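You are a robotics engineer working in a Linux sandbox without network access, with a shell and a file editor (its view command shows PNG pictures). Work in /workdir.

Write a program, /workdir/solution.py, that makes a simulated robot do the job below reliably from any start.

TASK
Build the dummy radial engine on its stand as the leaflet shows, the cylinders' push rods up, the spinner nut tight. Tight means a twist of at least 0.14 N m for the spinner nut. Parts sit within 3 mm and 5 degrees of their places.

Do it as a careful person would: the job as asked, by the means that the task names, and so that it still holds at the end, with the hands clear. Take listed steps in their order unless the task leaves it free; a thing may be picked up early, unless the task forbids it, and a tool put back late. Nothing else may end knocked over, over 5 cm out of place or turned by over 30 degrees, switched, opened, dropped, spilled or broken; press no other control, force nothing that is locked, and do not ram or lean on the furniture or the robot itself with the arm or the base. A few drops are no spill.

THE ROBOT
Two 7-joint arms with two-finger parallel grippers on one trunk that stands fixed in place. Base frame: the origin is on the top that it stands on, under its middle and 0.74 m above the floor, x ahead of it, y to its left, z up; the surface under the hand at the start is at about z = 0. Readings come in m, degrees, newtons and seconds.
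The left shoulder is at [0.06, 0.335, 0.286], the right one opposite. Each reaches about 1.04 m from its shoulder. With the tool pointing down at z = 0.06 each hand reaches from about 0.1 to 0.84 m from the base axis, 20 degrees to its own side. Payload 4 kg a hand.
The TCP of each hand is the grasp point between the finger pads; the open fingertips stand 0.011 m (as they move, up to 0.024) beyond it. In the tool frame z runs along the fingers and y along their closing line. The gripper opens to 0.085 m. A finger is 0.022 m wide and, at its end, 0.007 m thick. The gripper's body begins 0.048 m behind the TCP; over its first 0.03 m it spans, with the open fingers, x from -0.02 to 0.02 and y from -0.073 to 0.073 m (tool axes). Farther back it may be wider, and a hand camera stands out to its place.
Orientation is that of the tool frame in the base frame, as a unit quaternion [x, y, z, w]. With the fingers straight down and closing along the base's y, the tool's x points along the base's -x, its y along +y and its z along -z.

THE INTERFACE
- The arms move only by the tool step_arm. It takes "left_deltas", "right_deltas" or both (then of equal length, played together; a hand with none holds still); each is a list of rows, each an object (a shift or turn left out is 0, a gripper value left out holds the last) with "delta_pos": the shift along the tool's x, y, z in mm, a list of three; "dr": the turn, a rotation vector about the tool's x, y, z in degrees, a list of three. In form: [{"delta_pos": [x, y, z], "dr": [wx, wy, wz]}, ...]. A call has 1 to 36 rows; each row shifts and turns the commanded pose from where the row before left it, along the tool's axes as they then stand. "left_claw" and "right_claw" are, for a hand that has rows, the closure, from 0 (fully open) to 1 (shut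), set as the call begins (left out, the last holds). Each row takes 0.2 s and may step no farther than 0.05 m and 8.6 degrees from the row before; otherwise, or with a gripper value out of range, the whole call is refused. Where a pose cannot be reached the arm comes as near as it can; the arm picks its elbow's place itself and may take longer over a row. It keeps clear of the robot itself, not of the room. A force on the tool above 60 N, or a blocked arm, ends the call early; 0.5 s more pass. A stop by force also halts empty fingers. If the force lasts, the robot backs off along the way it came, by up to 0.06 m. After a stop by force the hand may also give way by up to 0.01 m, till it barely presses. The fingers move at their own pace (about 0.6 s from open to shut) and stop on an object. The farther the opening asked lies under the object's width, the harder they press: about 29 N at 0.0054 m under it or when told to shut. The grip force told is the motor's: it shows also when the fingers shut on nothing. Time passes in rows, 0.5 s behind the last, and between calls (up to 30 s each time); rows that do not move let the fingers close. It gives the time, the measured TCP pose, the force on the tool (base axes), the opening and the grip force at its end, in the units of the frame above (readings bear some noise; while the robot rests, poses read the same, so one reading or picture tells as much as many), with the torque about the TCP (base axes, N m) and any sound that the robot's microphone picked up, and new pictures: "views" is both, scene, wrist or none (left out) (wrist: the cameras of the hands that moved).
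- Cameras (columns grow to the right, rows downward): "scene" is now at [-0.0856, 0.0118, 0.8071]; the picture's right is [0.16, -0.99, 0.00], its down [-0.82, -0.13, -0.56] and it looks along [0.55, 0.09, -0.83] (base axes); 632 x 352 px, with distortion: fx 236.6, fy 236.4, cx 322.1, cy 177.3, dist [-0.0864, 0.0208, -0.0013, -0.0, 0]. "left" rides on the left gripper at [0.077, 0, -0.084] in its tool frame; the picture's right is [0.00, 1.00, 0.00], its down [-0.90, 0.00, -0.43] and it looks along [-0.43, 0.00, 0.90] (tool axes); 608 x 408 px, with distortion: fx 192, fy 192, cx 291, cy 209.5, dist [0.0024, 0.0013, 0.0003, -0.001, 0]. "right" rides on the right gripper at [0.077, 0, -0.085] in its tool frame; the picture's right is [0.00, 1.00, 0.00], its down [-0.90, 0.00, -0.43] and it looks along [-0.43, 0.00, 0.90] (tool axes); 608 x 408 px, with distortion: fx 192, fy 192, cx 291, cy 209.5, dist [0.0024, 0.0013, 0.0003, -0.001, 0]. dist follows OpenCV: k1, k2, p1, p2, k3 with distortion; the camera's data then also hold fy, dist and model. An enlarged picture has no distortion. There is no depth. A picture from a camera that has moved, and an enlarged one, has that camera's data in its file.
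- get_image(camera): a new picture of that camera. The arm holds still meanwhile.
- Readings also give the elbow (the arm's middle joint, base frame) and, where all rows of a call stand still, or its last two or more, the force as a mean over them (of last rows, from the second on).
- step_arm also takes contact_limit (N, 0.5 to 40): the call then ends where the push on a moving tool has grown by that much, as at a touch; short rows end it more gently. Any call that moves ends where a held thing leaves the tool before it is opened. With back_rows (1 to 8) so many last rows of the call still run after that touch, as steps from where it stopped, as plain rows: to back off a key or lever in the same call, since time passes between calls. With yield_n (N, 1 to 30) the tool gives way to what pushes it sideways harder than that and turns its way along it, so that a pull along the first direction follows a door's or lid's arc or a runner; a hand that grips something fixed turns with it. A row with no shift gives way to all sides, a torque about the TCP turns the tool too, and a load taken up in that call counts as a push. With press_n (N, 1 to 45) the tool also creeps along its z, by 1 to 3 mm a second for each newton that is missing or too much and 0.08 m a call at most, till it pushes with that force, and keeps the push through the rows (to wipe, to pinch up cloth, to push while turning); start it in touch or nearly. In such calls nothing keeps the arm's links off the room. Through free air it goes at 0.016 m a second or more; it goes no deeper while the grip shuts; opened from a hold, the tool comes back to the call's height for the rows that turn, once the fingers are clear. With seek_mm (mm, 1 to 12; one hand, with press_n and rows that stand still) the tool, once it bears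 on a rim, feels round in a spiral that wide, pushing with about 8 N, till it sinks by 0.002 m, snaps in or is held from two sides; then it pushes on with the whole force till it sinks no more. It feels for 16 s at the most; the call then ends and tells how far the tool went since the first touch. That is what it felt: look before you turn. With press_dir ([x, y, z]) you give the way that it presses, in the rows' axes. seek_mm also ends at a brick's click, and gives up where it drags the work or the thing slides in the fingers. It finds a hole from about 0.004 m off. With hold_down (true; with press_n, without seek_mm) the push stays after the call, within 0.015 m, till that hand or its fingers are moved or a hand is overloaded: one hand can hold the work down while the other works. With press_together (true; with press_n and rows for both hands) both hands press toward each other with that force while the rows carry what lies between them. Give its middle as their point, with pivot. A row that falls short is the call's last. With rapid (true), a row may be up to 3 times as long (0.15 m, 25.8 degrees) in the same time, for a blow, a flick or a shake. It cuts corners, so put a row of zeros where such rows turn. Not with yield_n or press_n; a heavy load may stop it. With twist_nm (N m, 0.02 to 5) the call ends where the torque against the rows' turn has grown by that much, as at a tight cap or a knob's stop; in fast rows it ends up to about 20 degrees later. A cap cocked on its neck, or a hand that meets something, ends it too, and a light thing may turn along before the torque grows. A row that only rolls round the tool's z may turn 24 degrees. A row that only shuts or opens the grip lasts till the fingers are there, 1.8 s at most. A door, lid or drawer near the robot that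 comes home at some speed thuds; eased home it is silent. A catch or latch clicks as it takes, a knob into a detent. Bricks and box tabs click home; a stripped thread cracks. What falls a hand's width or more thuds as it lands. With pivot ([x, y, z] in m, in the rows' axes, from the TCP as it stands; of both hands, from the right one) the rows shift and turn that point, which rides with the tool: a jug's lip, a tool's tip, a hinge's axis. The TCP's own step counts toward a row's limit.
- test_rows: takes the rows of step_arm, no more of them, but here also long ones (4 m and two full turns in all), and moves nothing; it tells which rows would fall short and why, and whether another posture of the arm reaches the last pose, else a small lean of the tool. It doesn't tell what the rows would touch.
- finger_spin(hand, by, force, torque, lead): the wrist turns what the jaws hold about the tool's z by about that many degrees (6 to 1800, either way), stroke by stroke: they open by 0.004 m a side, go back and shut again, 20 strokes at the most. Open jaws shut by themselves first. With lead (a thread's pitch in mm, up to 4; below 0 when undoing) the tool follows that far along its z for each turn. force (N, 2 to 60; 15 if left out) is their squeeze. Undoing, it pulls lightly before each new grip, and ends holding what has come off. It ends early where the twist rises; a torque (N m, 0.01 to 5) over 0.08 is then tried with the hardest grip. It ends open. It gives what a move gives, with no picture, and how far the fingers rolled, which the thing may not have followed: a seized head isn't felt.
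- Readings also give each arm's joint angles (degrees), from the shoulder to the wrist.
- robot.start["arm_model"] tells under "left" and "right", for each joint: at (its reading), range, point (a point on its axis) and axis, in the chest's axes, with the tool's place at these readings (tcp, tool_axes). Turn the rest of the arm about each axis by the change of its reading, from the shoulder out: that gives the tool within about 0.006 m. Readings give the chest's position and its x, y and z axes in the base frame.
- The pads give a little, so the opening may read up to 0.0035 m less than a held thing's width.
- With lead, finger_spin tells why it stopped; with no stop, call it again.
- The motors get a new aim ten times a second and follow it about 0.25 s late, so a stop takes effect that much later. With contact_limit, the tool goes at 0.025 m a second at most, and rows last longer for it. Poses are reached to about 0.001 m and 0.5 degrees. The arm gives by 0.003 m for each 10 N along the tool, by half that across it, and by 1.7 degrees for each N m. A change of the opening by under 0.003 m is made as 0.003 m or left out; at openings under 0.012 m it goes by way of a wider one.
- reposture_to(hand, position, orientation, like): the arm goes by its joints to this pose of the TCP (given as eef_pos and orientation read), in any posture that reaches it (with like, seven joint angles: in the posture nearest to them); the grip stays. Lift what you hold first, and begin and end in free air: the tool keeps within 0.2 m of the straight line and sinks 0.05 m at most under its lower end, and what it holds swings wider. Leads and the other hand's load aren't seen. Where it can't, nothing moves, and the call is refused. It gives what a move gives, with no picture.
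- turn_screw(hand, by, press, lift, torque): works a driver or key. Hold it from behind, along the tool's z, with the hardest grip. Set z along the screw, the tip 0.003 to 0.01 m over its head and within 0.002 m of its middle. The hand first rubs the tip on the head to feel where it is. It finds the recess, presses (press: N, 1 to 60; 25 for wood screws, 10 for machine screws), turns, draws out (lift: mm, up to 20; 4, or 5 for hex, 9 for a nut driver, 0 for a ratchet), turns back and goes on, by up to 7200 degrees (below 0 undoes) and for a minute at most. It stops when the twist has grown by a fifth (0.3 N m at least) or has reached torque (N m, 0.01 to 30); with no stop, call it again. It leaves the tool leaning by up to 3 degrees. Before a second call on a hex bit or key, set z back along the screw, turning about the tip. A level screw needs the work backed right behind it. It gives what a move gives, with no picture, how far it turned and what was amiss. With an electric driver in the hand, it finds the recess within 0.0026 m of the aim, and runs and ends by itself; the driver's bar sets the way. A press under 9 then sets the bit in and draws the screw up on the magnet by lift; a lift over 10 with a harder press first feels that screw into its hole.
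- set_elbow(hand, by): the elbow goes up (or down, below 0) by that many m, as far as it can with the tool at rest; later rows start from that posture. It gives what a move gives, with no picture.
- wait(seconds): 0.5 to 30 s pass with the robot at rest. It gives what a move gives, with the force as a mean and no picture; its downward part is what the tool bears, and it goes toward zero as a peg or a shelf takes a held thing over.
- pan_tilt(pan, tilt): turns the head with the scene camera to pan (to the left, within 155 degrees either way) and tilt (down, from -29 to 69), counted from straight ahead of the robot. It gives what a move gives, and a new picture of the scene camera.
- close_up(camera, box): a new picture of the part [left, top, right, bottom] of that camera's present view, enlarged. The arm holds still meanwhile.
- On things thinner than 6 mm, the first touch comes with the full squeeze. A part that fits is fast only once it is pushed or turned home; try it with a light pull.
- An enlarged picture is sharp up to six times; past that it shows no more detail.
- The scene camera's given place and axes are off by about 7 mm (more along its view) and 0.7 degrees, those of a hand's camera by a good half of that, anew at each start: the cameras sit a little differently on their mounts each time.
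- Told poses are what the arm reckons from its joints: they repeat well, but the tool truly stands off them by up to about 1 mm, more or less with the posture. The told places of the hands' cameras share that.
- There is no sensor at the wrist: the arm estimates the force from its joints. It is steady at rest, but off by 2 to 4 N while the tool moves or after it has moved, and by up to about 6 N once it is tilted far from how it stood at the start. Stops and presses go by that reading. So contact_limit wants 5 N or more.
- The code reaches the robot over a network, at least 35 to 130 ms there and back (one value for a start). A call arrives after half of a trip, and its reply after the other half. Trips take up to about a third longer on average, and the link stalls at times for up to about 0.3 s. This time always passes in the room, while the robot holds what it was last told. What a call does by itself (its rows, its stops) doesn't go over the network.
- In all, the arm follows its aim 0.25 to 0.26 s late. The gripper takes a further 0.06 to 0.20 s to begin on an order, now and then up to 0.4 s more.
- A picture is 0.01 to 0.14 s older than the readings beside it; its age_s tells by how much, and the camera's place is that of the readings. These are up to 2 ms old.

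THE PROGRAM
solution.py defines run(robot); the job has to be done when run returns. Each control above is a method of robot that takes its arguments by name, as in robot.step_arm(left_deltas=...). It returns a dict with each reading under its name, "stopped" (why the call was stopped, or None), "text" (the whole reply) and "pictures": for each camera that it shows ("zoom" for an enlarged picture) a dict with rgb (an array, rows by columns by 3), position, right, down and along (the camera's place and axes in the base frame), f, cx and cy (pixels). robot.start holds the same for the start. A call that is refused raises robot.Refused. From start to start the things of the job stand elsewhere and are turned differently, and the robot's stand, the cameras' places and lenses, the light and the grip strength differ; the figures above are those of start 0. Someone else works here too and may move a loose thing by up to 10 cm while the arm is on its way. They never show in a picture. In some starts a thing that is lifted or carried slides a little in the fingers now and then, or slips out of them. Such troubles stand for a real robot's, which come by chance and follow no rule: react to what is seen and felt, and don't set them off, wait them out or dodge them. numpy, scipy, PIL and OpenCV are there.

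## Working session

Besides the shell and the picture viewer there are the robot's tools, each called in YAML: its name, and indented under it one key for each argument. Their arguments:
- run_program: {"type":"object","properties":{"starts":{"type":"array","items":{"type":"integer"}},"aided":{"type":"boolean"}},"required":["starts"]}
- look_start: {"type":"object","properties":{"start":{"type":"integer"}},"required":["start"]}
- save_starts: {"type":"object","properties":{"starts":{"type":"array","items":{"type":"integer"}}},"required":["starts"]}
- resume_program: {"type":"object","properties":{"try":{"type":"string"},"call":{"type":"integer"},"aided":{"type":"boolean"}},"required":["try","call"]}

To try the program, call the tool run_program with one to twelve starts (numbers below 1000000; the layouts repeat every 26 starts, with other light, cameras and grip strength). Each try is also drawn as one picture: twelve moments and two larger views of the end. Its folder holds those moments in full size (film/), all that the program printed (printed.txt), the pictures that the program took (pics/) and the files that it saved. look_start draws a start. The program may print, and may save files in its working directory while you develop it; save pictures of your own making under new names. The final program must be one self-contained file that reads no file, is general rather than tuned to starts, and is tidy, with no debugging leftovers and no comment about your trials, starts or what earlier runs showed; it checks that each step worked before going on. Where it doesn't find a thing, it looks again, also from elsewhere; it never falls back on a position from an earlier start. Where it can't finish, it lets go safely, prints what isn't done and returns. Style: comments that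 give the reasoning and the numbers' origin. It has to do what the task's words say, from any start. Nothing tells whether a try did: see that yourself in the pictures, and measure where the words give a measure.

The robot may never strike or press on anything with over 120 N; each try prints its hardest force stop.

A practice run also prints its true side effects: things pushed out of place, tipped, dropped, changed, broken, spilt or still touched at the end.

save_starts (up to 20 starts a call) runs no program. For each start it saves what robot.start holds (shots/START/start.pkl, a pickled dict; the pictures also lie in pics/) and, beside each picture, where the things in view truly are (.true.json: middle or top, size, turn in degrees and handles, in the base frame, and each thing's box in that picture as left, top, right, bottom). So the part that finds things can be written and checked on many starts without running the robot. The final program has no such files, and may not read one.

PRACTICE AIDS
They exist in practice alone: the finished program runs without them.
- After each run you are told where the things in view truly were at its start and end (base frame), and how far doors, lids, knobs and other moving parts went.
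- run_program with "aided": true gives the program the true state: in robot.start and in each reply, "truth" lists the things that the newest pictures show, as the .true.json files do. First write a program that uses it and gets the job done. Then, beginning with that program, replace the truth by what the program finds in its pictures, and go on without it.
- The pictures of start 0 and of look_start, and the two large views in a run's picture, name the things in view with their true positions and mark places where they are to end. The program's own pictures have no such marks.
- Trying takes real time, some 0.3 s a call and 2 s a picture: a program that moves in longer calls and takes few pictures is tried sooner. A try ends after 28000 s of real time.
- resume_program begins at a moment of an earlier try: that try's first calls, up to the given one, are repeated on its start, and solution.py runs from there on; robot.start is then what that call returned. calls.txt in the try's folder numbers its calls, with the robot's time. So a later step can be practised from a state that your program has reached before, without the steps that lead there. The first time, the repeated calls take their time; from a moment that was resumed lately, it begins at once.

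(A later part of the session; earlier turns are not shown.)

run_program:
  starts: [338,339,340,341,342,343,344,345,346,347,348,349]

```text
start 338: the program ran to its end; ended at 882 s after 415 calls; force stops 0; side effects: none; picture: runs/043_start338/film.png
truly, at the start (base frame, m): finned cylinder middle [0.373, 0.018, 0.015], turned -125.0 degrees; finned cylinder middle [0.347, 0.126, 0.015], turned -91.0 degrees; finned cylinder middle [0.653, 0.086, 0.015], turned 71.0 degrees; finned cylinder middle [0.572, 0.018, 0.015], turned 30.0 degrees; finned cylinder middle [0.356, -0.187, 0.015], turned -57.0 degrees; finned cylinder middle [0.193, 0.005, 0.015], turned -161.0 degrees; finned cylinder middle [0.367, -0.08, 0.015], turned 51.0 degrees; crankcase cover middle [0.548, 0.314, 0.015], turned -10.0 degrees; ignition ring middle [0.632, 0.525, 0.005], turned 178.0 degrees; drive hub middle [0.809, 0.253, 0.006], turned -88.0 degrees; wooden propeller middle [0.594, 0.113, 0.006], turned -134.0 degrees; propeller washer middle [0.694, 0.274, 0.016], turned 35.0 degrees; spinner nut middle [0.629, 0.22, 0.013], turned 114.0 degrees; leaflet middle [0.372, 0.402, 0.133], turned 52.0 degrees
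truly, at the end (base frame, m): finned cylinder middle [0.433, 0.123, 0.059], turned -122.0 degrees; finned cylinder middle [0.484, 0.117, 0.059], turned -70.0 degrees; finned cylinder middle [0.423, 0.213, 0.059], turned 135.0 degrees; finned cylinder middle [0.514, 0.203, 0.059], turned 32.0 degrees; finned cylinder middle [0.519, 0.153, 0.059], turned -19.0 degrees; finned cylinder middle [0.406, 0.166, 0.059], turned -174.0 degrees; finned cylinder middle [0.471, 0.23, 0.059], turned 83.0 degrees; crankcase cover middle [0.464, 0.172, 0.083], turned 5.0 degrees; ignition ring middle [0.464, 0.172, 0.087], turned -166.0 degrees; drive hub middle [0.464, 0.172, 0.104], turned -73.0 degrees; wooden propeller middle [0.464, 0.172, 0.116], turned -135.0 degrees; propeller washer middle [0.464, 0.172, 0.124], turned 49.0 degrees; spinner nut middle [0.465, 0.172, 0.143], turned -87.0 degrees
The engine is built and its nut is tight.

start 339: the program ran to its end; ended at 869 s after 403 calls; force stops 0; side effects: none; picture: runs/043_start339/film.png
truly, at the start (base frame, m): finned cylinder middle [0.883, 0.304, 0.015], turned 37.0 degrees; finned cylinder middle [0.575, 0.292, 0.015], turned -74.0 degrees; finned cylinder middle [0.698, 0.323, 0.015], turned -54.0 degrees; finned cylinder middle [0.77, 0.402, 0.015], turned 164.0 degrees; finned cylinder middle [0.577, 0.134, 0.015], turned -45.0 degrees; finned cylinder middle [0.68, 0.118, 0.015], turned -22.0 degrees; finned cylinder middle [0.822, 0.203, 0.015], turned -54.0 degrees; crankcase cover middle [0.281, 0.233, 0.015], turned -178.0 degrees; ignition ring middle [0.306, 0.113, 0.005], turned -147.0 degrees; drive hub middle [0.117, 0.148, 0.006], turned 49.0 degrees; wooden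 propeller middle [0.373, 0.386, 0.006], turned 16.0 degrees; propeller washer middle [0.183, 0.305, 0.016], turned 171.0 degrees; spinner nut middle [0.614, 0.405, 0.013], turned -148.0 degrees; leaflet middle [0.474, -0.072, 0.133], turned -173.0 degrees; washer peg middle [0.183, 0.305, 0.011], turned 171.0 degrees
truly, at the end (base frame, m): finned cylinder middle [0.425, 0.26, 0.059], turned 116.0 degrees; finned cylinder middle [0.45, 0.149, 0.059], turned -90.0 degrees; finned cylinder middle [0.405, 0.171, 0.059], turned -142.0 degrees; finned cylinder middle [0.393, 0.22, 0.059], turned 167.0 degrees; finned cylinder middle [0.496, 0.171, 0.059], turned -39.0 degrees; finned cylinder middle [0.507, 0.22, 0.059], turned 13.0 degrees; finned cylinder middle [0.476, 0.259, 0.059], turned 64.0 degrees; crankcase cover middle [0.45, 0.207, 0.083], turned -178.0 degrees; ignition ring middle [0.45, 0.207, 0.087], turned -147.0 degrees; drive hub middle [0.45, 0.207, 0.104], turned 52.0 degrees; wooden propeller middle [0.45, 0.207, 0.116], turned -1.0 degrees; propeller washer middle [0.45, 0.207, 0.124], turned 173.0 degrees; spinner nut middle [0.45, 0.207, 0.143], turned 83.0 degrees
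Setback: the fingers missed the cylinder.
The engine is built and its nut is tight.

start 340: the program ran to its end; ended at 841 s after 402 calls; force stops 0; side effects: none; picture: runs/043_start340/film.png
truly, at the start (base frame, m): finned cylinder middle [0.282, -0.265, 0.015], turned -109.0 degrees; finned cylinder middle [0.191, -0.057, 0.015], turned 31.0 degrees; finned cylinder middle [0.261, 0.173, 0.015], turned 35.0 degrees; finned cylinder middle [0.268, -0.11, 0.015], turned 70.0 degrees; finned cylinder middle [0.392, 0.0, 0.015], turned 130.0 degrees; finned cylinder middle [0.226, 0.077, 0.015], turned 125.0 degrees; finned cylinder middle [0.368, 0.108, 0.015], turned 108.0 degrees; crankcase cover middle [0.622, 0.219, 0.015], turned 62.0 degrees; ignition ring middle [0.767, 0.411, 0.005], turned 94.0 degrees; drive hub middle [0.58, 0.294, 0.006], turned -170.0 degrees; wooden propeller middle [0.652, 0.087, 0.006], turned -125.0 degrees; propeller washer middle [0.68, 0.299, 0.016], turned 26.0 degrees; spinner nut middle [0.755, 0.2, 0.013], turned -163.0 degrees; leaflet middle [0.405, 0.415, 0.133], turned 36.0 degrees
truly, at the end (base frame, m): finned cylinder middle [0.484, 0.117, 0.059], turned -70.0 degrees; finned cylinder middle [0.514, 0.203, 0.059], turned 32.0 degrees; finned cylinder middle [0.519, 0.153, 0.059], turned -20.0 degrees; finned cylinder middle [0.471, 0.23, 0.059], turned 83.0 degrees; finned cylinder middle [0.407, 0.165, 0.059], turned -173.0 degrees; finned cylinder middle [0.434, 0.122, 0.059], turned -122.0 degrees; finned cylinder middle [0.423, 0.213, 0.059], turned 135.0 degrees; crankcase cover middle [0.465, 0.172, 0.083], turned 48.0 degrees; ignition ring middle [0.464, 0.171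, 0.087], turned 80.0 degrees; drive hub middle [0.465, 0.172, 0.104], turned 174.0 degrees; wooden propeller middle [0.465, 0.172, 0.116], turned -134.0 degrees; propeller washer middle [0.465, 0.172, 0.124], turned 10.0 degrees; spinner nut middle [0.465, 0.172, 0.143], turned -130.0 degrees
The engine is built and its nut is tight.

start 341: the program ran to its end; ended at 1016 s after 534 calls; force stops 0; side effects: none; picture: runs/043_start341/film.png
truly, at the start (base frame, m): finned cylinder middle [0.617, 0.224, 0.015], turned 65.0 degrees; finned cylinder middle [0.864, 0.27, 0.015], turned -147.0 degrees; finned cylinder middle [0.601, 0.368, 0.015], turned 89.0 degrees; finned cylinder middle [0.798, 0.192, 0.015], turned 159.0 degrees; finned cylinder middle [0.709, 0.295, 0.015], turned 85.0 degrees; finned cylinder middle [0.555, 0.098, 0.015], turned -128.0 degrees; finned cylinder middle [0.702, 0.115, 0.015], turned 23.0 degrees; crankcase cover middle [0.22, 0.141, 0.015], turned 136.0 degrees; ignition ring middle [0.054, 0.191, 0.005], turned -111.0 degrees; drive hub middle [0.325, 0.059, 0.006], turned 173.0 degrees; wooden propeller middle [0.434, 0.277, 0.006], turned 158.0 degrees; propeller washer middle [0.257, 0.306, 0.016], turned 149.0 degrees; spinner nut middle [0.343, 0.371, 0.013], turned 75.0 degrees; leaflet middle [0.458, -0.115, 0.133], turned 170.0 degrees; washer peg middle [0.257, 0.306, 0.011], turned 149.0 degrees
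truly, at the end (base frame, m): finned cylinder middle [0.375, 0.21, 0.059], turned 116.0 degrees; finned cylinder middle [0.4, 0.098, 0.059], turned -90.0 degrees; finned cylinder middle [0.425, 0.21, 0.059], turned 65.0 degrees; finned cylinder middle [0.344, 0.17, 0.059], turned 167.0 degrees; finned cylinder middle [0.457, 0.17, 0.059], turned 13.0 degrees; finned cylinder middle [0.354, 0.121, 0.059], turned -142.0 degrees; finned cylinder middle [0.445, 0.121, 0.059], turned -39.0 degrees; crankcase cover middle [0.4, 0.157, 0.083], turned 135.0 degrees; ignition ring middle [0.4, 0.158, 0.087], turned -111.0 degrees; drive hub middle [0.4, 0.157, 0.104], turned -160.0 degrees; wooden propeller middle [0.4, 0.157, 0.116], turned -180.0 degrees; propeller washer middle [0.4, 0.157, 0.124], turned 142.0 degrees; spinner nut middle [0.4, 0.157, 0.143], turned -80.0 degrees
Setback: the drive hub slipped out.
Setback: the spinner nut slipped out.
Setback: the spinner nut slipped out.
Setback: the spinner nut slipped out.
The engine is built and its nut is tight.

start 342: the program ran to its end; ended at 1047 s after 433 calls; force stops 0; side effects: none; picture: runs/043_start342/film.png
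truly, at the start (base frame, m): finned cylinder middle [0.533, 0.276, 0.015], turned -97.0 degrees; finned cylinder middle [0.674, 0.285, 0.015], turned 154.0 degrees; finned cylinder middle [0.549, 0.076, 0.015], turned -123.0 degrees; finned cylinder middle [0.762, 0.098, 0.015], turned 97.0 degrees; finned cylinder middle [0.78, 0.249, 0.015], turned 30.0 degrees; finned cylinder middle [0.596, 0.31, 0.015], turned -64.0 degrees; finned cylinder middle [0.64, 0.085, 0.015], turned 10.0 degrees; crankcase cover middle [0.172, 0.132, 0.015], turned 40.0 degrees; ignition ring middle [0.069, 0.228, 0.005], turned -107.0 degrees; drive hub middle [0.02, 0.127, 0.006], turned 132.0 degrees; wooden propeller middle [0.359, 0.269, 0.006], turned 166.0 degrees; propeller washer middle [0.198, 0.321, 0.016], turned -159.0 degrees; spinner nut middle [0.289, 0.18, 0.013], turned 144.0 degrees; leaflet middle [0.4, -0.113, 0.133], turned 179.0 degrees; washer peg middle [0.198, 0.321, 0.011], turned -159.0 degrees
truly, at the end (base frame, m): finned cylinder middle [0.4, 0.099, 0.059], turned -90.0 degrees; finned cylinder middle [0.343, 0.17, 0.059], turned 167.0 degrees; finned cylinder middle [0.354, 0.12, 0.059], turned -141.0 degrees; finned cylinder middle [0.375, 0.21, 0.059], turned 116.0 degrees; finned cylinder middle [0.425, 0.21, 0.059], turned 65.0 degrees; finned cylinder middle [0.446, 0.121, 0.059], turned -38.0 degrees; finned cylinder middle [0.457, 0.17, 0.059], turned 13.0 degrees; crankcase cover middle [0.4, 0.157, 0.083], turned 40.0 degrees; ignition ring middle [0.4, 0.156, 0.087], turned -107.0 degrees; drive hub middle [0.4, 0.157, 0.104], turned 132.0 degrees; wooden propeller middle [0.4, 0.157, 0.116], turned -180.0 degrees; propeller washer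 middle [0.4, 0.157, 0.124], turned -163.0 degrees; spinner nut middle [0.4, 0.157, 0.143], turned -75.0 degrees
The engine is built and its nut is tight.

start 343: the program ran to its end; ended at 1092 s after 522 calls; force stops 0; side effects: none; picture: runs/043_start343/film.png
truly, at the start (base frame, m): finned cylinder middle [0.477, 0.3, 0.015], turned 9.0 degrees; finned cylinder middle [0.546, 0.244, 0.015], turned -77.0 degrees; finned cylinder middle [0.7, 0.173, 0.015], turned 70.0 degrees; finned cylinder middle [0.609, 0.192, 0.015], turned 81.0 degrees; finned cylinder middle [0.724, 0.064, 0.015], turned 180.0 degrees; finned cylinder middle [0.812, 0.151, 0.015], turned -143.0 degrees; finned cylinder middle [0.561, 0.086, 0.015], turned 10.0 degrees; crankcase cover middle [0.169, 0.04, 0.015], turned 92.0 degrees; ignition ring middle [-0.034, 0.154, 0.005], turned -58.0 degrees; drive hub middle [0.497, 0.089, 0.006], turned -104.0 degrees; wooden propeller middle [0.27, 0.174, 0.006], turned 96.0 degrees; propeller washer middle [0.162, 0.359, 0.016], turned 171.0 degrees; spinner nut middle [0.195, 0.125, 0.013], turned -103.0 degrees; leaflet middle [0.453, -0.122, 0.133], turned 164.0 degrees
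truly, at the end (base frame, m): finned cylinder middle [0.446, 0.121, 0.059], turned -39.0 degrees; finned cylinder middle [0.4, 0.098, 0.059], turned -90.0 degrees; finned cylinder middle [0.375, 0.21, 0.059], turned 116.0 degrees; finned cylinder middle [0.425, 0.21, 0.059], turned 64.0 degrees; finned cylinder middle [0.343, 0.17, 0.059], turned 167.0 degrees; finned cylinder middle [0.355, 0.121, 0.059], turned -141.0 degrees; finned cylinder middle [0.457, 0.17, 0.059], turned 13.0 degrees; crankcase cover middle [0.4, 0.157, 0.083], turned 92.0 degrees; ignition ring middle [0.4, 0.157, 0.087], turned -59.0 degrees; drive hub middle [0.4, 0.157, 0.104], turned -14.0 degrees; wooden propeller middle [0.4, 0.157, 0.116], turned 180.0 degrees; propeller washer middle [0.4, 0.157, 0.124], turned 173.0 degrees; spinner nut middle [0.4, 0.157, 0.143], turned 110.0 degrees
Setback: the fingers missed the cylinder.
Setback: the spinner nut slipped out.
Setback: the spinner nut slipped out.
The engine is built and its nut is tight.

start 344: the program ran to its end; ended at 830 s after 391 calls; force stops 0; side effects: none; picture: runs/043_start344/film.png
truly, at the start (base frame, m): finned cylinder middle [0.596, 0.264, 0.015], turned -47.0 degrees; finned cylinder middle [0.785, 0.066, 0.015], turned -3.0 degrees; finned cylinder middle [0.396, 0.351, 0.015], turned -151.0 degrees; finned cylinder middle [0.534, 0.096, 0.015], turned 94.0 degrees; finned cylinder middle [0.808, 0.248, 0.015], turned 81.0 degrees; finned cylinder middle [0.613, 0.178, 0.015], turned 126.0 degrees; finned cylinder middle [0.731, 0.264, 0.015], turned 42.0 degrees; crankcase cover middle [0.297, 0.291, 0.015], turned 72.0 degrees; ignition ring middle [0.328, 0.116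, 0.005], turned 19.0 degrees; drive hub middle [0.296, 0.209, 0.006], turned 81.0 degrees; wooden propeller middle [0.622, 0.349, 0.006], turned -167.0 degrees; propeller washer middle [0.158, 0.314, 0.016], turned -157.0 degrees; spinner nut middle [0.146, 0.141, 0.013], turned -126.0 degrees; leaflet middle [0.43, -0.07, 0.133], turned 179.0 degrees
truly, at the end (base frame, m): finned cylinder middle [0.495, 0.171, 0.059], turned -38.0 degrees; finned cylinder middle [0.45, 0.149, 0.059], turned -90.0 degrees; finned cylinder middle [0.404, 0.171, 0.059], turned -141.0 degrees; finned cylinder middle [0.475, 0.26, 0.059], turned 64.0 degrees; finned cylinder middle [0.393, 0.22, 0.059], turned 167.0 degrees; finned cylinder middle [0.424, 0.26, 0.059], turned 116.0 degrees; finned cylinder middle [0.507, 0.22, 0.059], turned 13.0 degrees; crankcase cover middle [0.45, 0.207, 0.083], turned 74.0 degrees; ignition ring middle [0.45, 0.207, 0.087], turned 18.0 degrees; drive hub middle [0.45, 0.207, 0.104], turned 80.0 degrees; wooden propeller middle [0.45, 0.207, 0.116], turned 180.0 degrees; propeller washer middle [0.45, 0.207, 0.124], turned -98.0 degrees; spinner nut middle [0.45, 0.207, 0.143], turned 74.0 degrees
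The engine is built and its nut is tight.

start 345: the program ran to its end; ended at 985 s after 454 calls; force stops 0; side effects: none; picture: runs/043_start345/film.png
truly, at the start (base frame, m): finned cylinder middle [0.601, 0.268, 0.015], turned 140.0 degrees; finned cylinder middle [0.693, 0.344, 0.015], turned 40.0 degrees; finned cylinder middle [0.701, 0.029, 0.015], turned -37.0 degrees; finned cylinder middle [0.685, 0.147, 0.015], turned 152.0 degrees; finned cylinder middle [0.532, 0.172, 0.015], turned -148.0 degrees; finned cylinder middle [0.446, 0.27, 0.015], turned -34.0 degrees; finned cylinder middle [0.61, 0.107, 0.015], turned 75.0 degrees; crankcase cover middle [-0.051, 0.2, 0.015], turned -3.0 degrees; ignition ring middle [0.07, 0.238, 0.005], turned -150.0 degrees; drive hub middle [0.213, 0.245, 0.006], turned -143.0 degrees; wooden propeller middle [0.291, 0.169, 0.006], turned -96.0 degrees; propeller washer middle [0.273, 0.346, 0.016], turned 159.0 degrees; spinner nut middle [0.352, 0.363, 0.013], turned 141.0 degrees; leaflet middle [0.404, -0.097, 0.133], turned 176.0 degrees; washer peg middle [0.273, 0.346, 0.011], turned 159.0 degrees
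truly, at the end (base frame, m): finned cylinder middle [0.343, 0.17, 0.059], turned 167.0 degrees; finned cylinder middle [0.425, 0.209, 0.059], turned 64.0 degrees; finned cylinder middle [0.457, 0.17, 0.059], turned 13.0 degrees; finned cylinder middle [0.4, 0.099, 0.059], turned -90.0 degrees; finned cylinder middle [0.354, 0.121, 0.059], turned -142.0 degrees; finned cylinder middle [0.446, 0.121, 0.059], turned -38.0 degrees; finned cylinder middle [0.375, 0.21, 0.059], turned 116.0 degrees; crankcase cover middle [0.4, 0.157, 0.083], turned -3.0 degrees; ignition ring middle [0.4, 0.157, 0.087], turned -150.0 degrees; drive hub middle [0.4, 0.157, 0.104], turned -144.0 degrees; wooden propeller middle [0.4, 0.157, 0.116], turned 178.0 degrees; propeller washer middle [0.4, 0.157, 0.124], turned 162.0 degrees; spinner nut middle [0.4, 0.157, 0.143], turned 138.0 degrees
Setback: the fingers missed the cylinder.
The engine is built and its nut is tight.

start 346: the program ran to its end; ended at 926 s after 434 calls; force stops 0; side effects: none; picture: runs/043_start346/film.png
truly, at the start (base frame, m): finned cylinder middle [0.712, 0.342, 0.015], turned 36.0 degrees; finned cylinder middle [0.543, 0.25, 0.015], turned 19.0 degrees; finned cylinder middle [0.741, 0.199, 0.015], turned -169.0 degrees; finned cylinder middle [0.636, 0.245, 0.015], turned -155.0 degrees; finned cylinder middle [0.509, 0.08, 0.015], turned -169.0 degrees; finned cylinder middle [0.636, 0.136, 0.015], turned -87.0 degrees; finned cylinder middle [0.539, 0.148, 0.015], turned 96.0 degrees; crankcase cover middle [0.147, 0.159, 0.015], turned 11.0 degrees; ignition ring middle [-0.038, 0.285, 0.005], turned -165.0 degrees; drive hub middle [0.247, 0.036, 0.006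], turned -34.0 degrees; wooden propeller middle [0.371, 0.311, 0.006], turned -5.0 degrees; propeller washer middle [0.171, 0.337, 0.016], turned -164.0 degrees; spinner nut middle [0.286, 0.13, 0.013], turned -172.0 degrees; leaflet middle [0.523, -0.114, 0.133], turned 171.0 degrees; washer peg middle [0.171, 0.337, 0.011], turned -164.0 degrees
truly, at the end (base frame, m): finned cylinder middle [0.425, 0.21, 0.059], turned 64.0 degrees; finned cylinder middle [0.457, 0.17, 0.059], turned 13.0 degrees; finned cylinder middle [0.354, 0.121, 0.059], turned -142.0 degrees; finned cylinder middle [0.375, 0.21, 0.059], turned 116.0 degrees; finned cylinder middle [0.343, 0.17, 0.059], turned 167.0 degrees; finned cylinder middle [0.4, 0.098, 0.059], turned -90.0 degrees; finned cylinder middle [0.445, 0.12, 0.059], turned -39.0 degrees; crankcase cover middle [0.4, 0.157, 0.083], turned 11.0 degrees; ignition ring middle [0.4, 0.158, 0.087], turned -165.0 degrees; drive hub middle [0.4, 0.157, 0.104], turned -36.0 degrees; wooden propeller middle [0.4, 0.157, 0.116], turned 1.0 degrees; propeller washer middle [0.4, 0.157, 0.124], turned -155.0 degrees; spinner nut middle [0.4, 0.157, 0.143], turned 78.0 degrees
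Setback: the fingers missed the cylinder.
The engine is built and its nut is tight.

start 347: the program ran to its end; ended at 970 s after 461 calls; force stops 0; side effects: none; picture: runs/043_start347/film.png
truly, at the start (base frame, m): finned cylinder middle [0.571, 0.159, 0.015], turned -112.0 degrees; finned cylinder middle [0.674, 0.265, 0.015], turned 118.0 degrees; finned cylinder middle [0.681, 0.035, 0.015], turned -159.0 degrees; finned cylinder middle [0.7, 0.177, 0.015], turned -144.0 degrees; finned cylinder middle [0.578, 0.339, 0.015], turned 157.0 degrees; finned cylinder middle [0.501, 0.105, 0.015], turned -114.0 degrees; finned cylinder middle [0.408, 0.173, 0.015], turned -97.0 degrees; crankcase cover middle [0.071, 0.142, 0.015], turned -175.0 degrees; ignition ring middle [-0.049, 0.321, 0.005], turned 49.0 degrees; drive hub middle [0.217, 0.056, 0.006], turned -124.0 degrees; wooden propeller middle [0.236, 0.295, 0.006], turned 159.0 degrees; propeller washer middle [0.075, 0.249, 0.016], turned -180.0 degrees; spinner nut middle [0.152, 0.138, 0.013], turned -9.0 degrees; leaflet middle [0.37, -0.126, 0.133], turned -177.0 degrees
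truly, at the end (base frame, m): finned cylinder middle [0.357, 0.17, 0.059], turned 13.0 degrees; finned cylinder middle [0.275, 0.21, 0.059], turned 116.0 degrees; finned cylinder middle [0.326, 0.21, 0.059], turned 64.0 degrees; finned cylinder middle [0.255, 0.121, 0.059], turned -141.0 degrees; finned cylinder middle [0.243, 0.171, 0.059], turned 167.0 degrees; finned cylinder middle [0.301, 0.098, 0.059], turned -89.0 degrees; finned cylinder middle [0.346, 0.12, 0.059], turned -39.0 degrees; crankcase cover middle [0.3, 0.157, 0.083], turned -176.0 degrees; ignition ring middle [0.3, 0.157, 0.087], turned 78.0 degrees; drive hub middle [0.3, 0.157, 0.104], turned -127.0 degrees; wooden propeller middle [0.3, 0.157, 0.116], turned 179.0 degrees; spinner nut middle [0.3, 0.157, 0.143], turned -67.0 degrees
The engine is built and its nut is tight.

start 348: the program ran to its end; ended at 834 s after 420 calls; force stops 0; side effects: none; picture: runs/043_start348/film.png
truly, at the start (base frame, m): finned cylinder middle [0.63, 0.158, 0.015], turned 10.0 degrees; finned cylinder middle [0.758, 0.019, 0.015], turned -14.0 degrees; finned cylinder middle [0.763, 0.174, 0.015], turned 60.0 degrees; finned cylinder middle [0.805, 0.284, 0.015], turned 9.0 degrees; finned cylinder middle [0.551, 0.3, 0.015], turned -20.0 degrees; finned cylinder middle [0.551, 0.198, 0.015], turned -108.0 degrees; finned cylinder middle [0.522, 0.087, 0.015], turned -70.0 degrees; crankcase cover middle [0.14, 0.156, 0.015], turned 76.0 degrees; ignition ring middle [0.016, 0.169, 0.005], turned 77.0 degrees; drive hub middle [0.477, 0.325, 0.006], turned -57.0 degrees; wooden propeller middle [0.331, 0.305, 0.006], turned -17.0 degrees; propeller washer middle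 [0.158, 0.275, 0.016], turned -154.0 degrees; spinner nut middle [0.291, 0.052, 0.013], turned 60.0 degrees; leaflet middle [0.477, -0.123, 0.133], turned -171.0 degrees; washer peg middle [0.158, 0.275, 0.011], turned -154.0 degrees
truly, at the end (base frame, m): finned cylinder middle [0.457, 0.17, 0.059], turned 13.0 degrees; finned cylinder middle [0.343, 0.171, 0.059], turned 167.0 degrees; finned cylinder middle [0.425, 0.21, 0.059], turned 64.0 degrees; finned cylinder middle [0.375, 0.209, 0.059], turned 116.0 degrees; finned cylinder middle [0.446, 0.121, 0.059], turned -38.0 degrees; finned cylinder middle [0.4, 0.098, 0.059], turned -90.0 degrees; finned cylinder middle [0.354, 0.121, 0.059], turned -141.0 degrees; crankcase cover middle [0.4, 0.157, 0.083], turned 76.0 degrees; ignition ring middle [0.401, 0.156, 0.087], turned 77.0 degrees; drive hub middle [0.4, 0.157, 0.104], turned -54.0 degrees; wooden propeller middle [0.4, 0.157, 0.116], turned 1.0 degrees; propeller washer middle [0.4, 0.157, 0.124], turned -149.0 degrees; spinner nut middle [0.4, 0.157, 0.143], turned 135.0 degrees
Setback: the fingers missed the spinner nut.
The engine is built and its nut is tight.

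start 349: the program ran to its end; ended at 897 s after 427 calls; force stops 0; side effects: none; picture: runs/043_start349/film.png
truly, at the start (base frame, m): finned cylinder middle [0.45, 0.328, 0.015], turned -22.0 degrees; finned cylinder middle [0.603, 0.202, 0.015], turned -168.0 degrees; finned cylinder middle [0.596, 0.294, 0.015], turned -111.0 degrees; finned cylinder middle [0.575, 0.385, 0.015], turned -106.0 degrees; finned cylinder middle [0.697, 0.289, 0.015], turned 104.0 degrees; finned cylinder middle [0.808, 0.129, 0.015], turned -54.0 degrees; finned cylinder middle [0.594, 0.127, 0.015], turned 61.0 degrees; crankcase cover middle [0.214, 0.182, 0.015], turned 103.0 degrees; ignition ring middle [0.28, 0.281, 0.005], turned 22.0 degrees; drive hub middle [0.217, 0.104, 0.006], turned 180.0 degrees; wooden propeller middle [0.348, 0.304, 0.006], turned 87.0 degrees; propeller washer middle [0.165, 0.352, 0.016], turned 166.0 degrees; spinner nut middle [0.443, 0.393, 0.013], turned -152.0 degrees; leaflet middle [0.48, -0.088, 0.133], turned -166.0 degrees; washer peg middle [0.165, 0.352, 0.011], turned 166.0 degrees
truly, at the end (base frame, m): finned cylinder middle [0.496, 0.171, 0.059], turned -38.0 degrees; finned cylinder middle [0.393, 0.22, 0.059], turned 167.0 degrees; finned cylinder middle [0.45, 0.149, 0.059], turned -90.0 degrees; finned cylinder middle [0.405, 0.171, 0.059], turned -141.0 degrees; finned cylinder middle [0.424, 0.26, 0.059], turned 116.0 degrees; finned cylinder middle [0.506, 0.22, 0.059], turned 13.0 degrees; finned cylinder middle [0.475, 0.26, 0.059], turned 65.0 degrees; crankcase cover middle [0.45, 0.207, 0.083], turned 103.0 degrees; ignition ring middle [0.45, 0.207, 0.087], turned 21.0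 degrees; drive hub middle [0.45, 0.207, 0.104], turned -171.0 degrees; wooden propeller middle [0.45, 0.207, 0.116], turned 0.0 degrees; propeller washer middle [0.45, 0.207, 0.124], turned 173.0 degrees; spinner nut middle [0.45, 0.207, 0.143], turned -40.0 degrees
The engine is built and its nut is tight.
```

View /workdir/runs/043_start347/film.png

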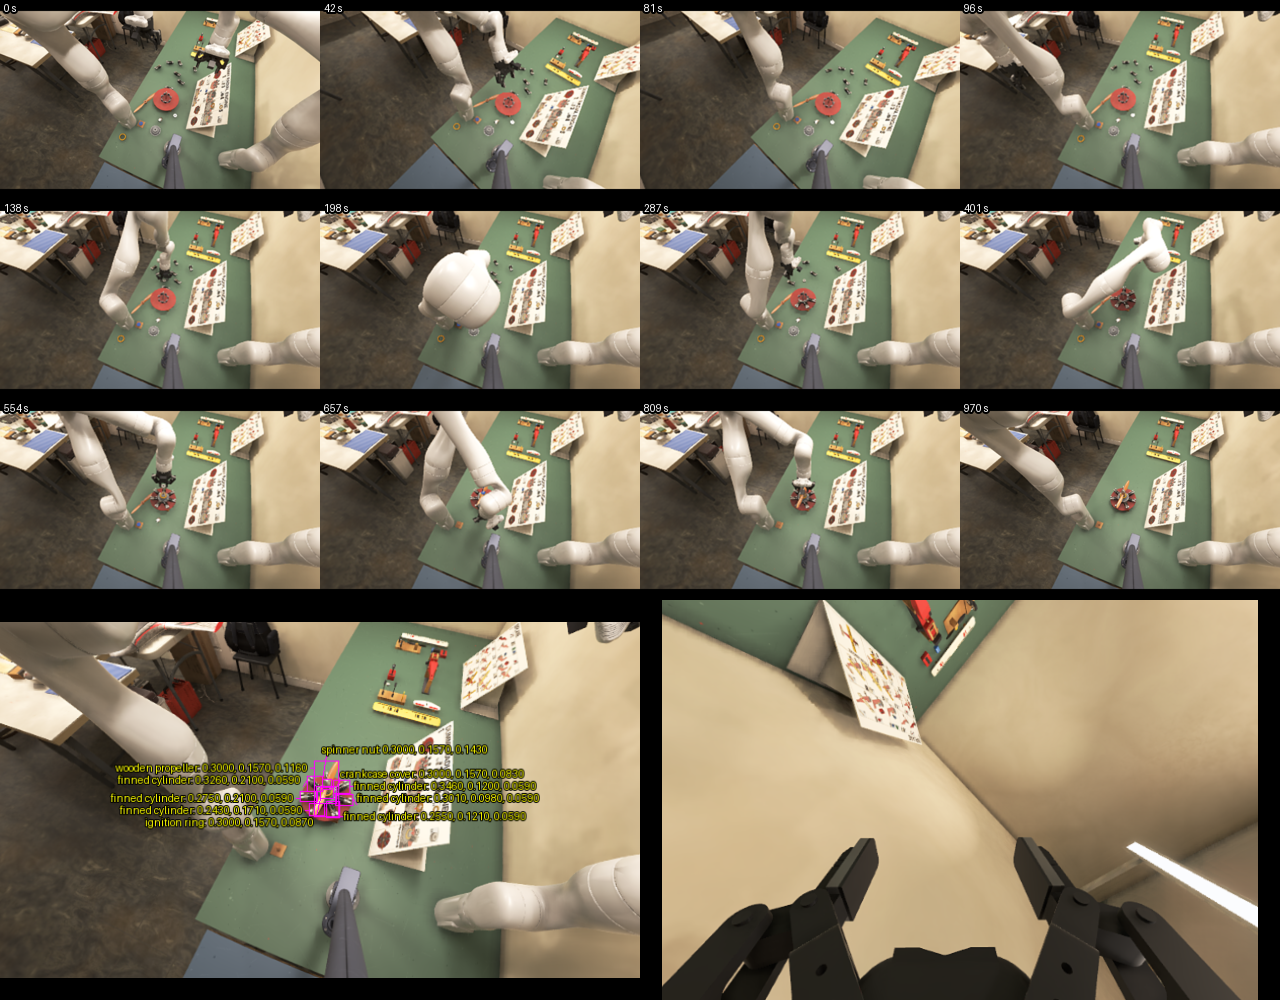

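```bash
cd /workdir; ls runs/043_start347/ runs/043_start347/pics | tail -30; cat mpics.py; cat endpics.py; tail -40 runs/043_start347/calls.txt | cut -c1-220
```

```text
426_zoom.json
426_zoom.png
433_left.json
433_left.png
434_zoom.json
434_zoom.png
443_zoom.json
443_zoom.png
450_left.json
450_left.png
451_zoom.json
451_zoom.png
457_left.json
457_left.png
458_zoom.json
458_zoom.png
467_zoom.json
467_zoom.png
475_left.json
475_left.png
476_zoom.json
476_zoom.png
485_zoom.json
485_zoom.png
495_left.json
495_left.png
505_zoom.json
505_zoom.png
507_left.json
507_left.png
import sys, glob, cv2, numpy as np
r = sys.argv[1]; a, b = int(sys.argv[2]), int(sys.argv[3]); W = int(sys.argv[4]) if len(sys.argv) > 4 else 340
fs = [f for f in sorted(glob.glob(f'runs/{r}/pics/*.png')) if a <= int(f.split('/')[-1].split('_')[0]) <= b]
ims = []
for f in fs:
    im = cv2.resize(cv2.imread(f), (W, W * 2 // 3), interpolation=cv2.INTER_AREA); cv2.putText(im, f.split('/')[-1][:-4], (5, 16), 0, .5, (0, 255, 255), 1); ims.append(im)
n = 1360 // W
while len(ims) % n: ims.append(0 * ims[0])
cv2.imwrite('tmp/m.png', np.vstack([np.hstack(ims[i:i + n]) for i in range(0, len(ims), n)]))
import sys, glob, cv2, numpy as np
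ims = []
for r in sorted(glob.glob(f'runs/{sys.argv[1]}_start*')):
    f = sorted(glob.glob(r + '/pics/*zoom*.png'), key=lambda p: int(p.split('/')[-1].split('_')[0]))[-1]
    im = cv2.resize(cv2.imread(f), (450, 302)); cv2.putText(im, r[-3:], (5, 20), 0, .7, (0, 255, 255), 2); ims.append(im)
while len(ims) % 3: ims.append(0 * ims[0])
cv2.imwrite('tmp/m.png', np.vstack([np.hstack(ims[i:i + 3]) for i in range(0, len(ims), 3)]))
422 719.8 s step_arm
423 721.0 s step_arm
424 722.0 s step_arm
425 723.4 s step_arm
426 725.0 s reposture_to
427 728.0 s reposture_to
428 728.9 s step_arm
429 729.0 s get_image
430 729.2 s close_up
431 730.8 s step_arm
432 733.1 s step_arm
433 734.3 s step_arm
434 735.6 s step_arm
435 737.0 s reposture_to
436 739.4 s reposture_to
437 740.5 s step_arm
438 740.6 s close_up
439 741.5 s step_arm
440 742.8 s step_arm
441 744.7 s step_arm
442 746.7 s step_arm
443 748.6 s step_arm
444 809.2 s finger_spin
445 810.2 s step_arm
446 811.5 s step_arm
447 811.6 s get_image
448 818.3 s step_arm
449 879.8 s finger_spin
450 931.9 s finger_spin
451 943.4 s finger_spin
452 954.7 s finger_spin
453 955.7 s step_arm
454 957.0 s step_arm
455 957.1 s close_up
456 958.1 s step_arm
457 958.2 s get_image
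458 963.9 s wait
459 966.6 s reposture_to
460 969.2 s reposture_to
461 970.4 s reposture_to
```

```bash
cd /workdir && python endpics.py 043
```

```text
(no output)
```

View /workdir/tmp/m.png

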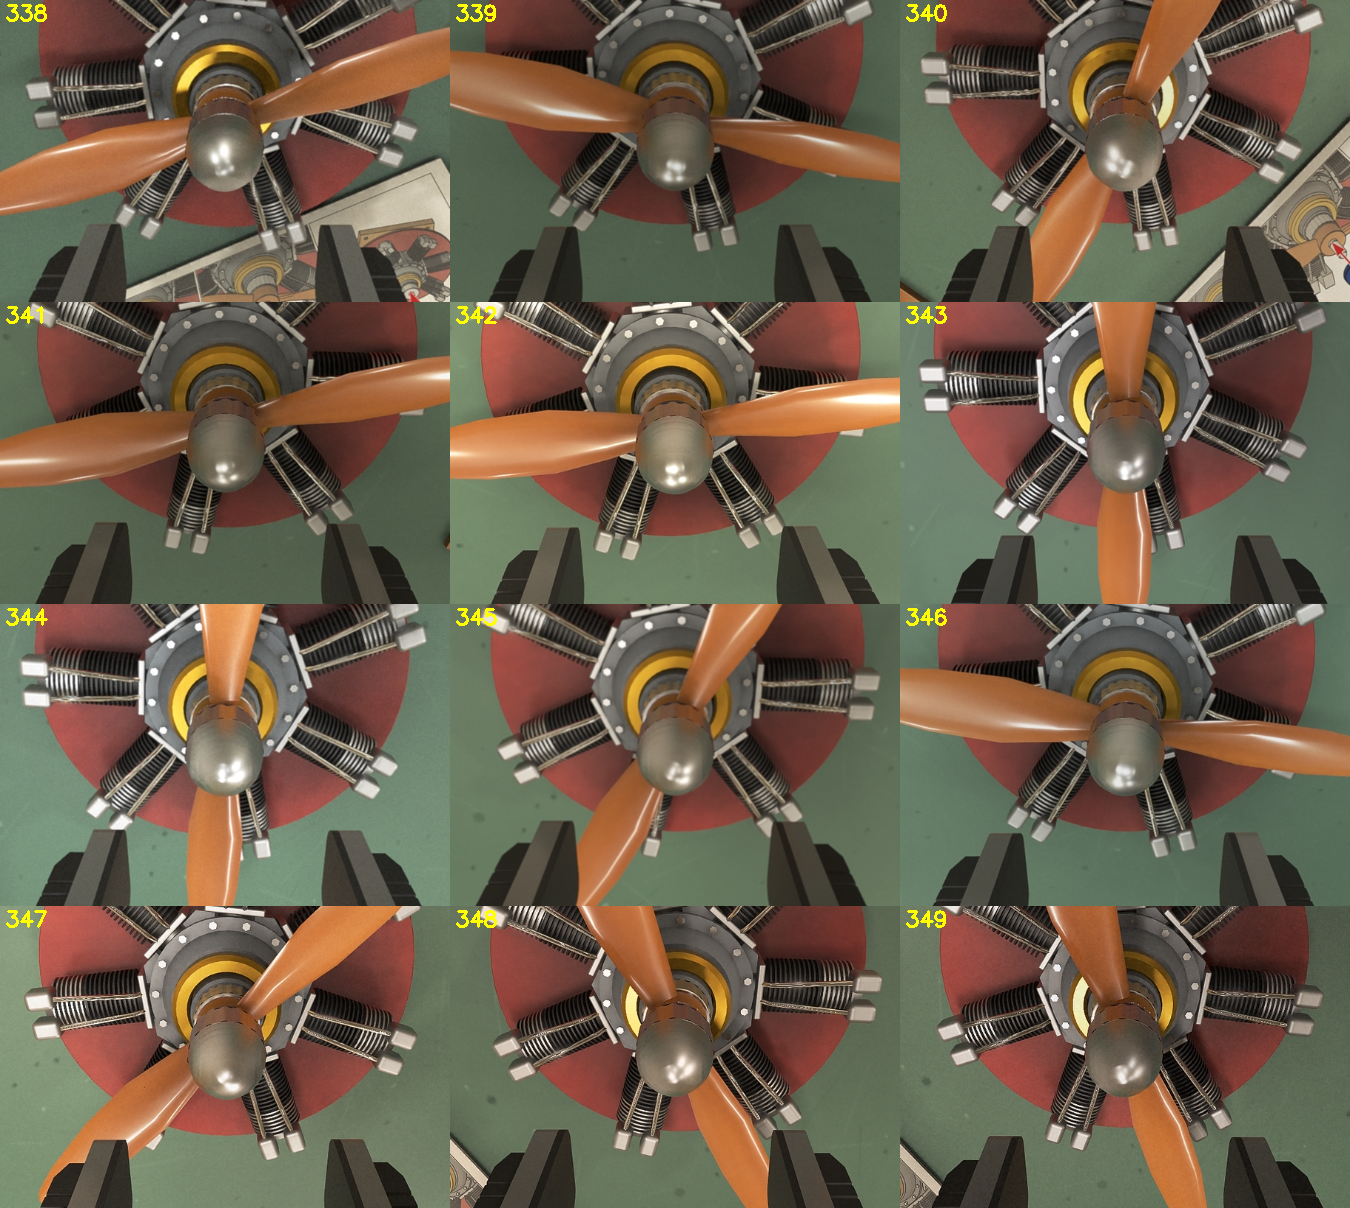

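```bash
cd /workdir && python mpics.py 043_start347 420 480 450; ls runs/043_start347
```

```text
calls.txt
film
film.png
pics
printed.txt
solution.py
```

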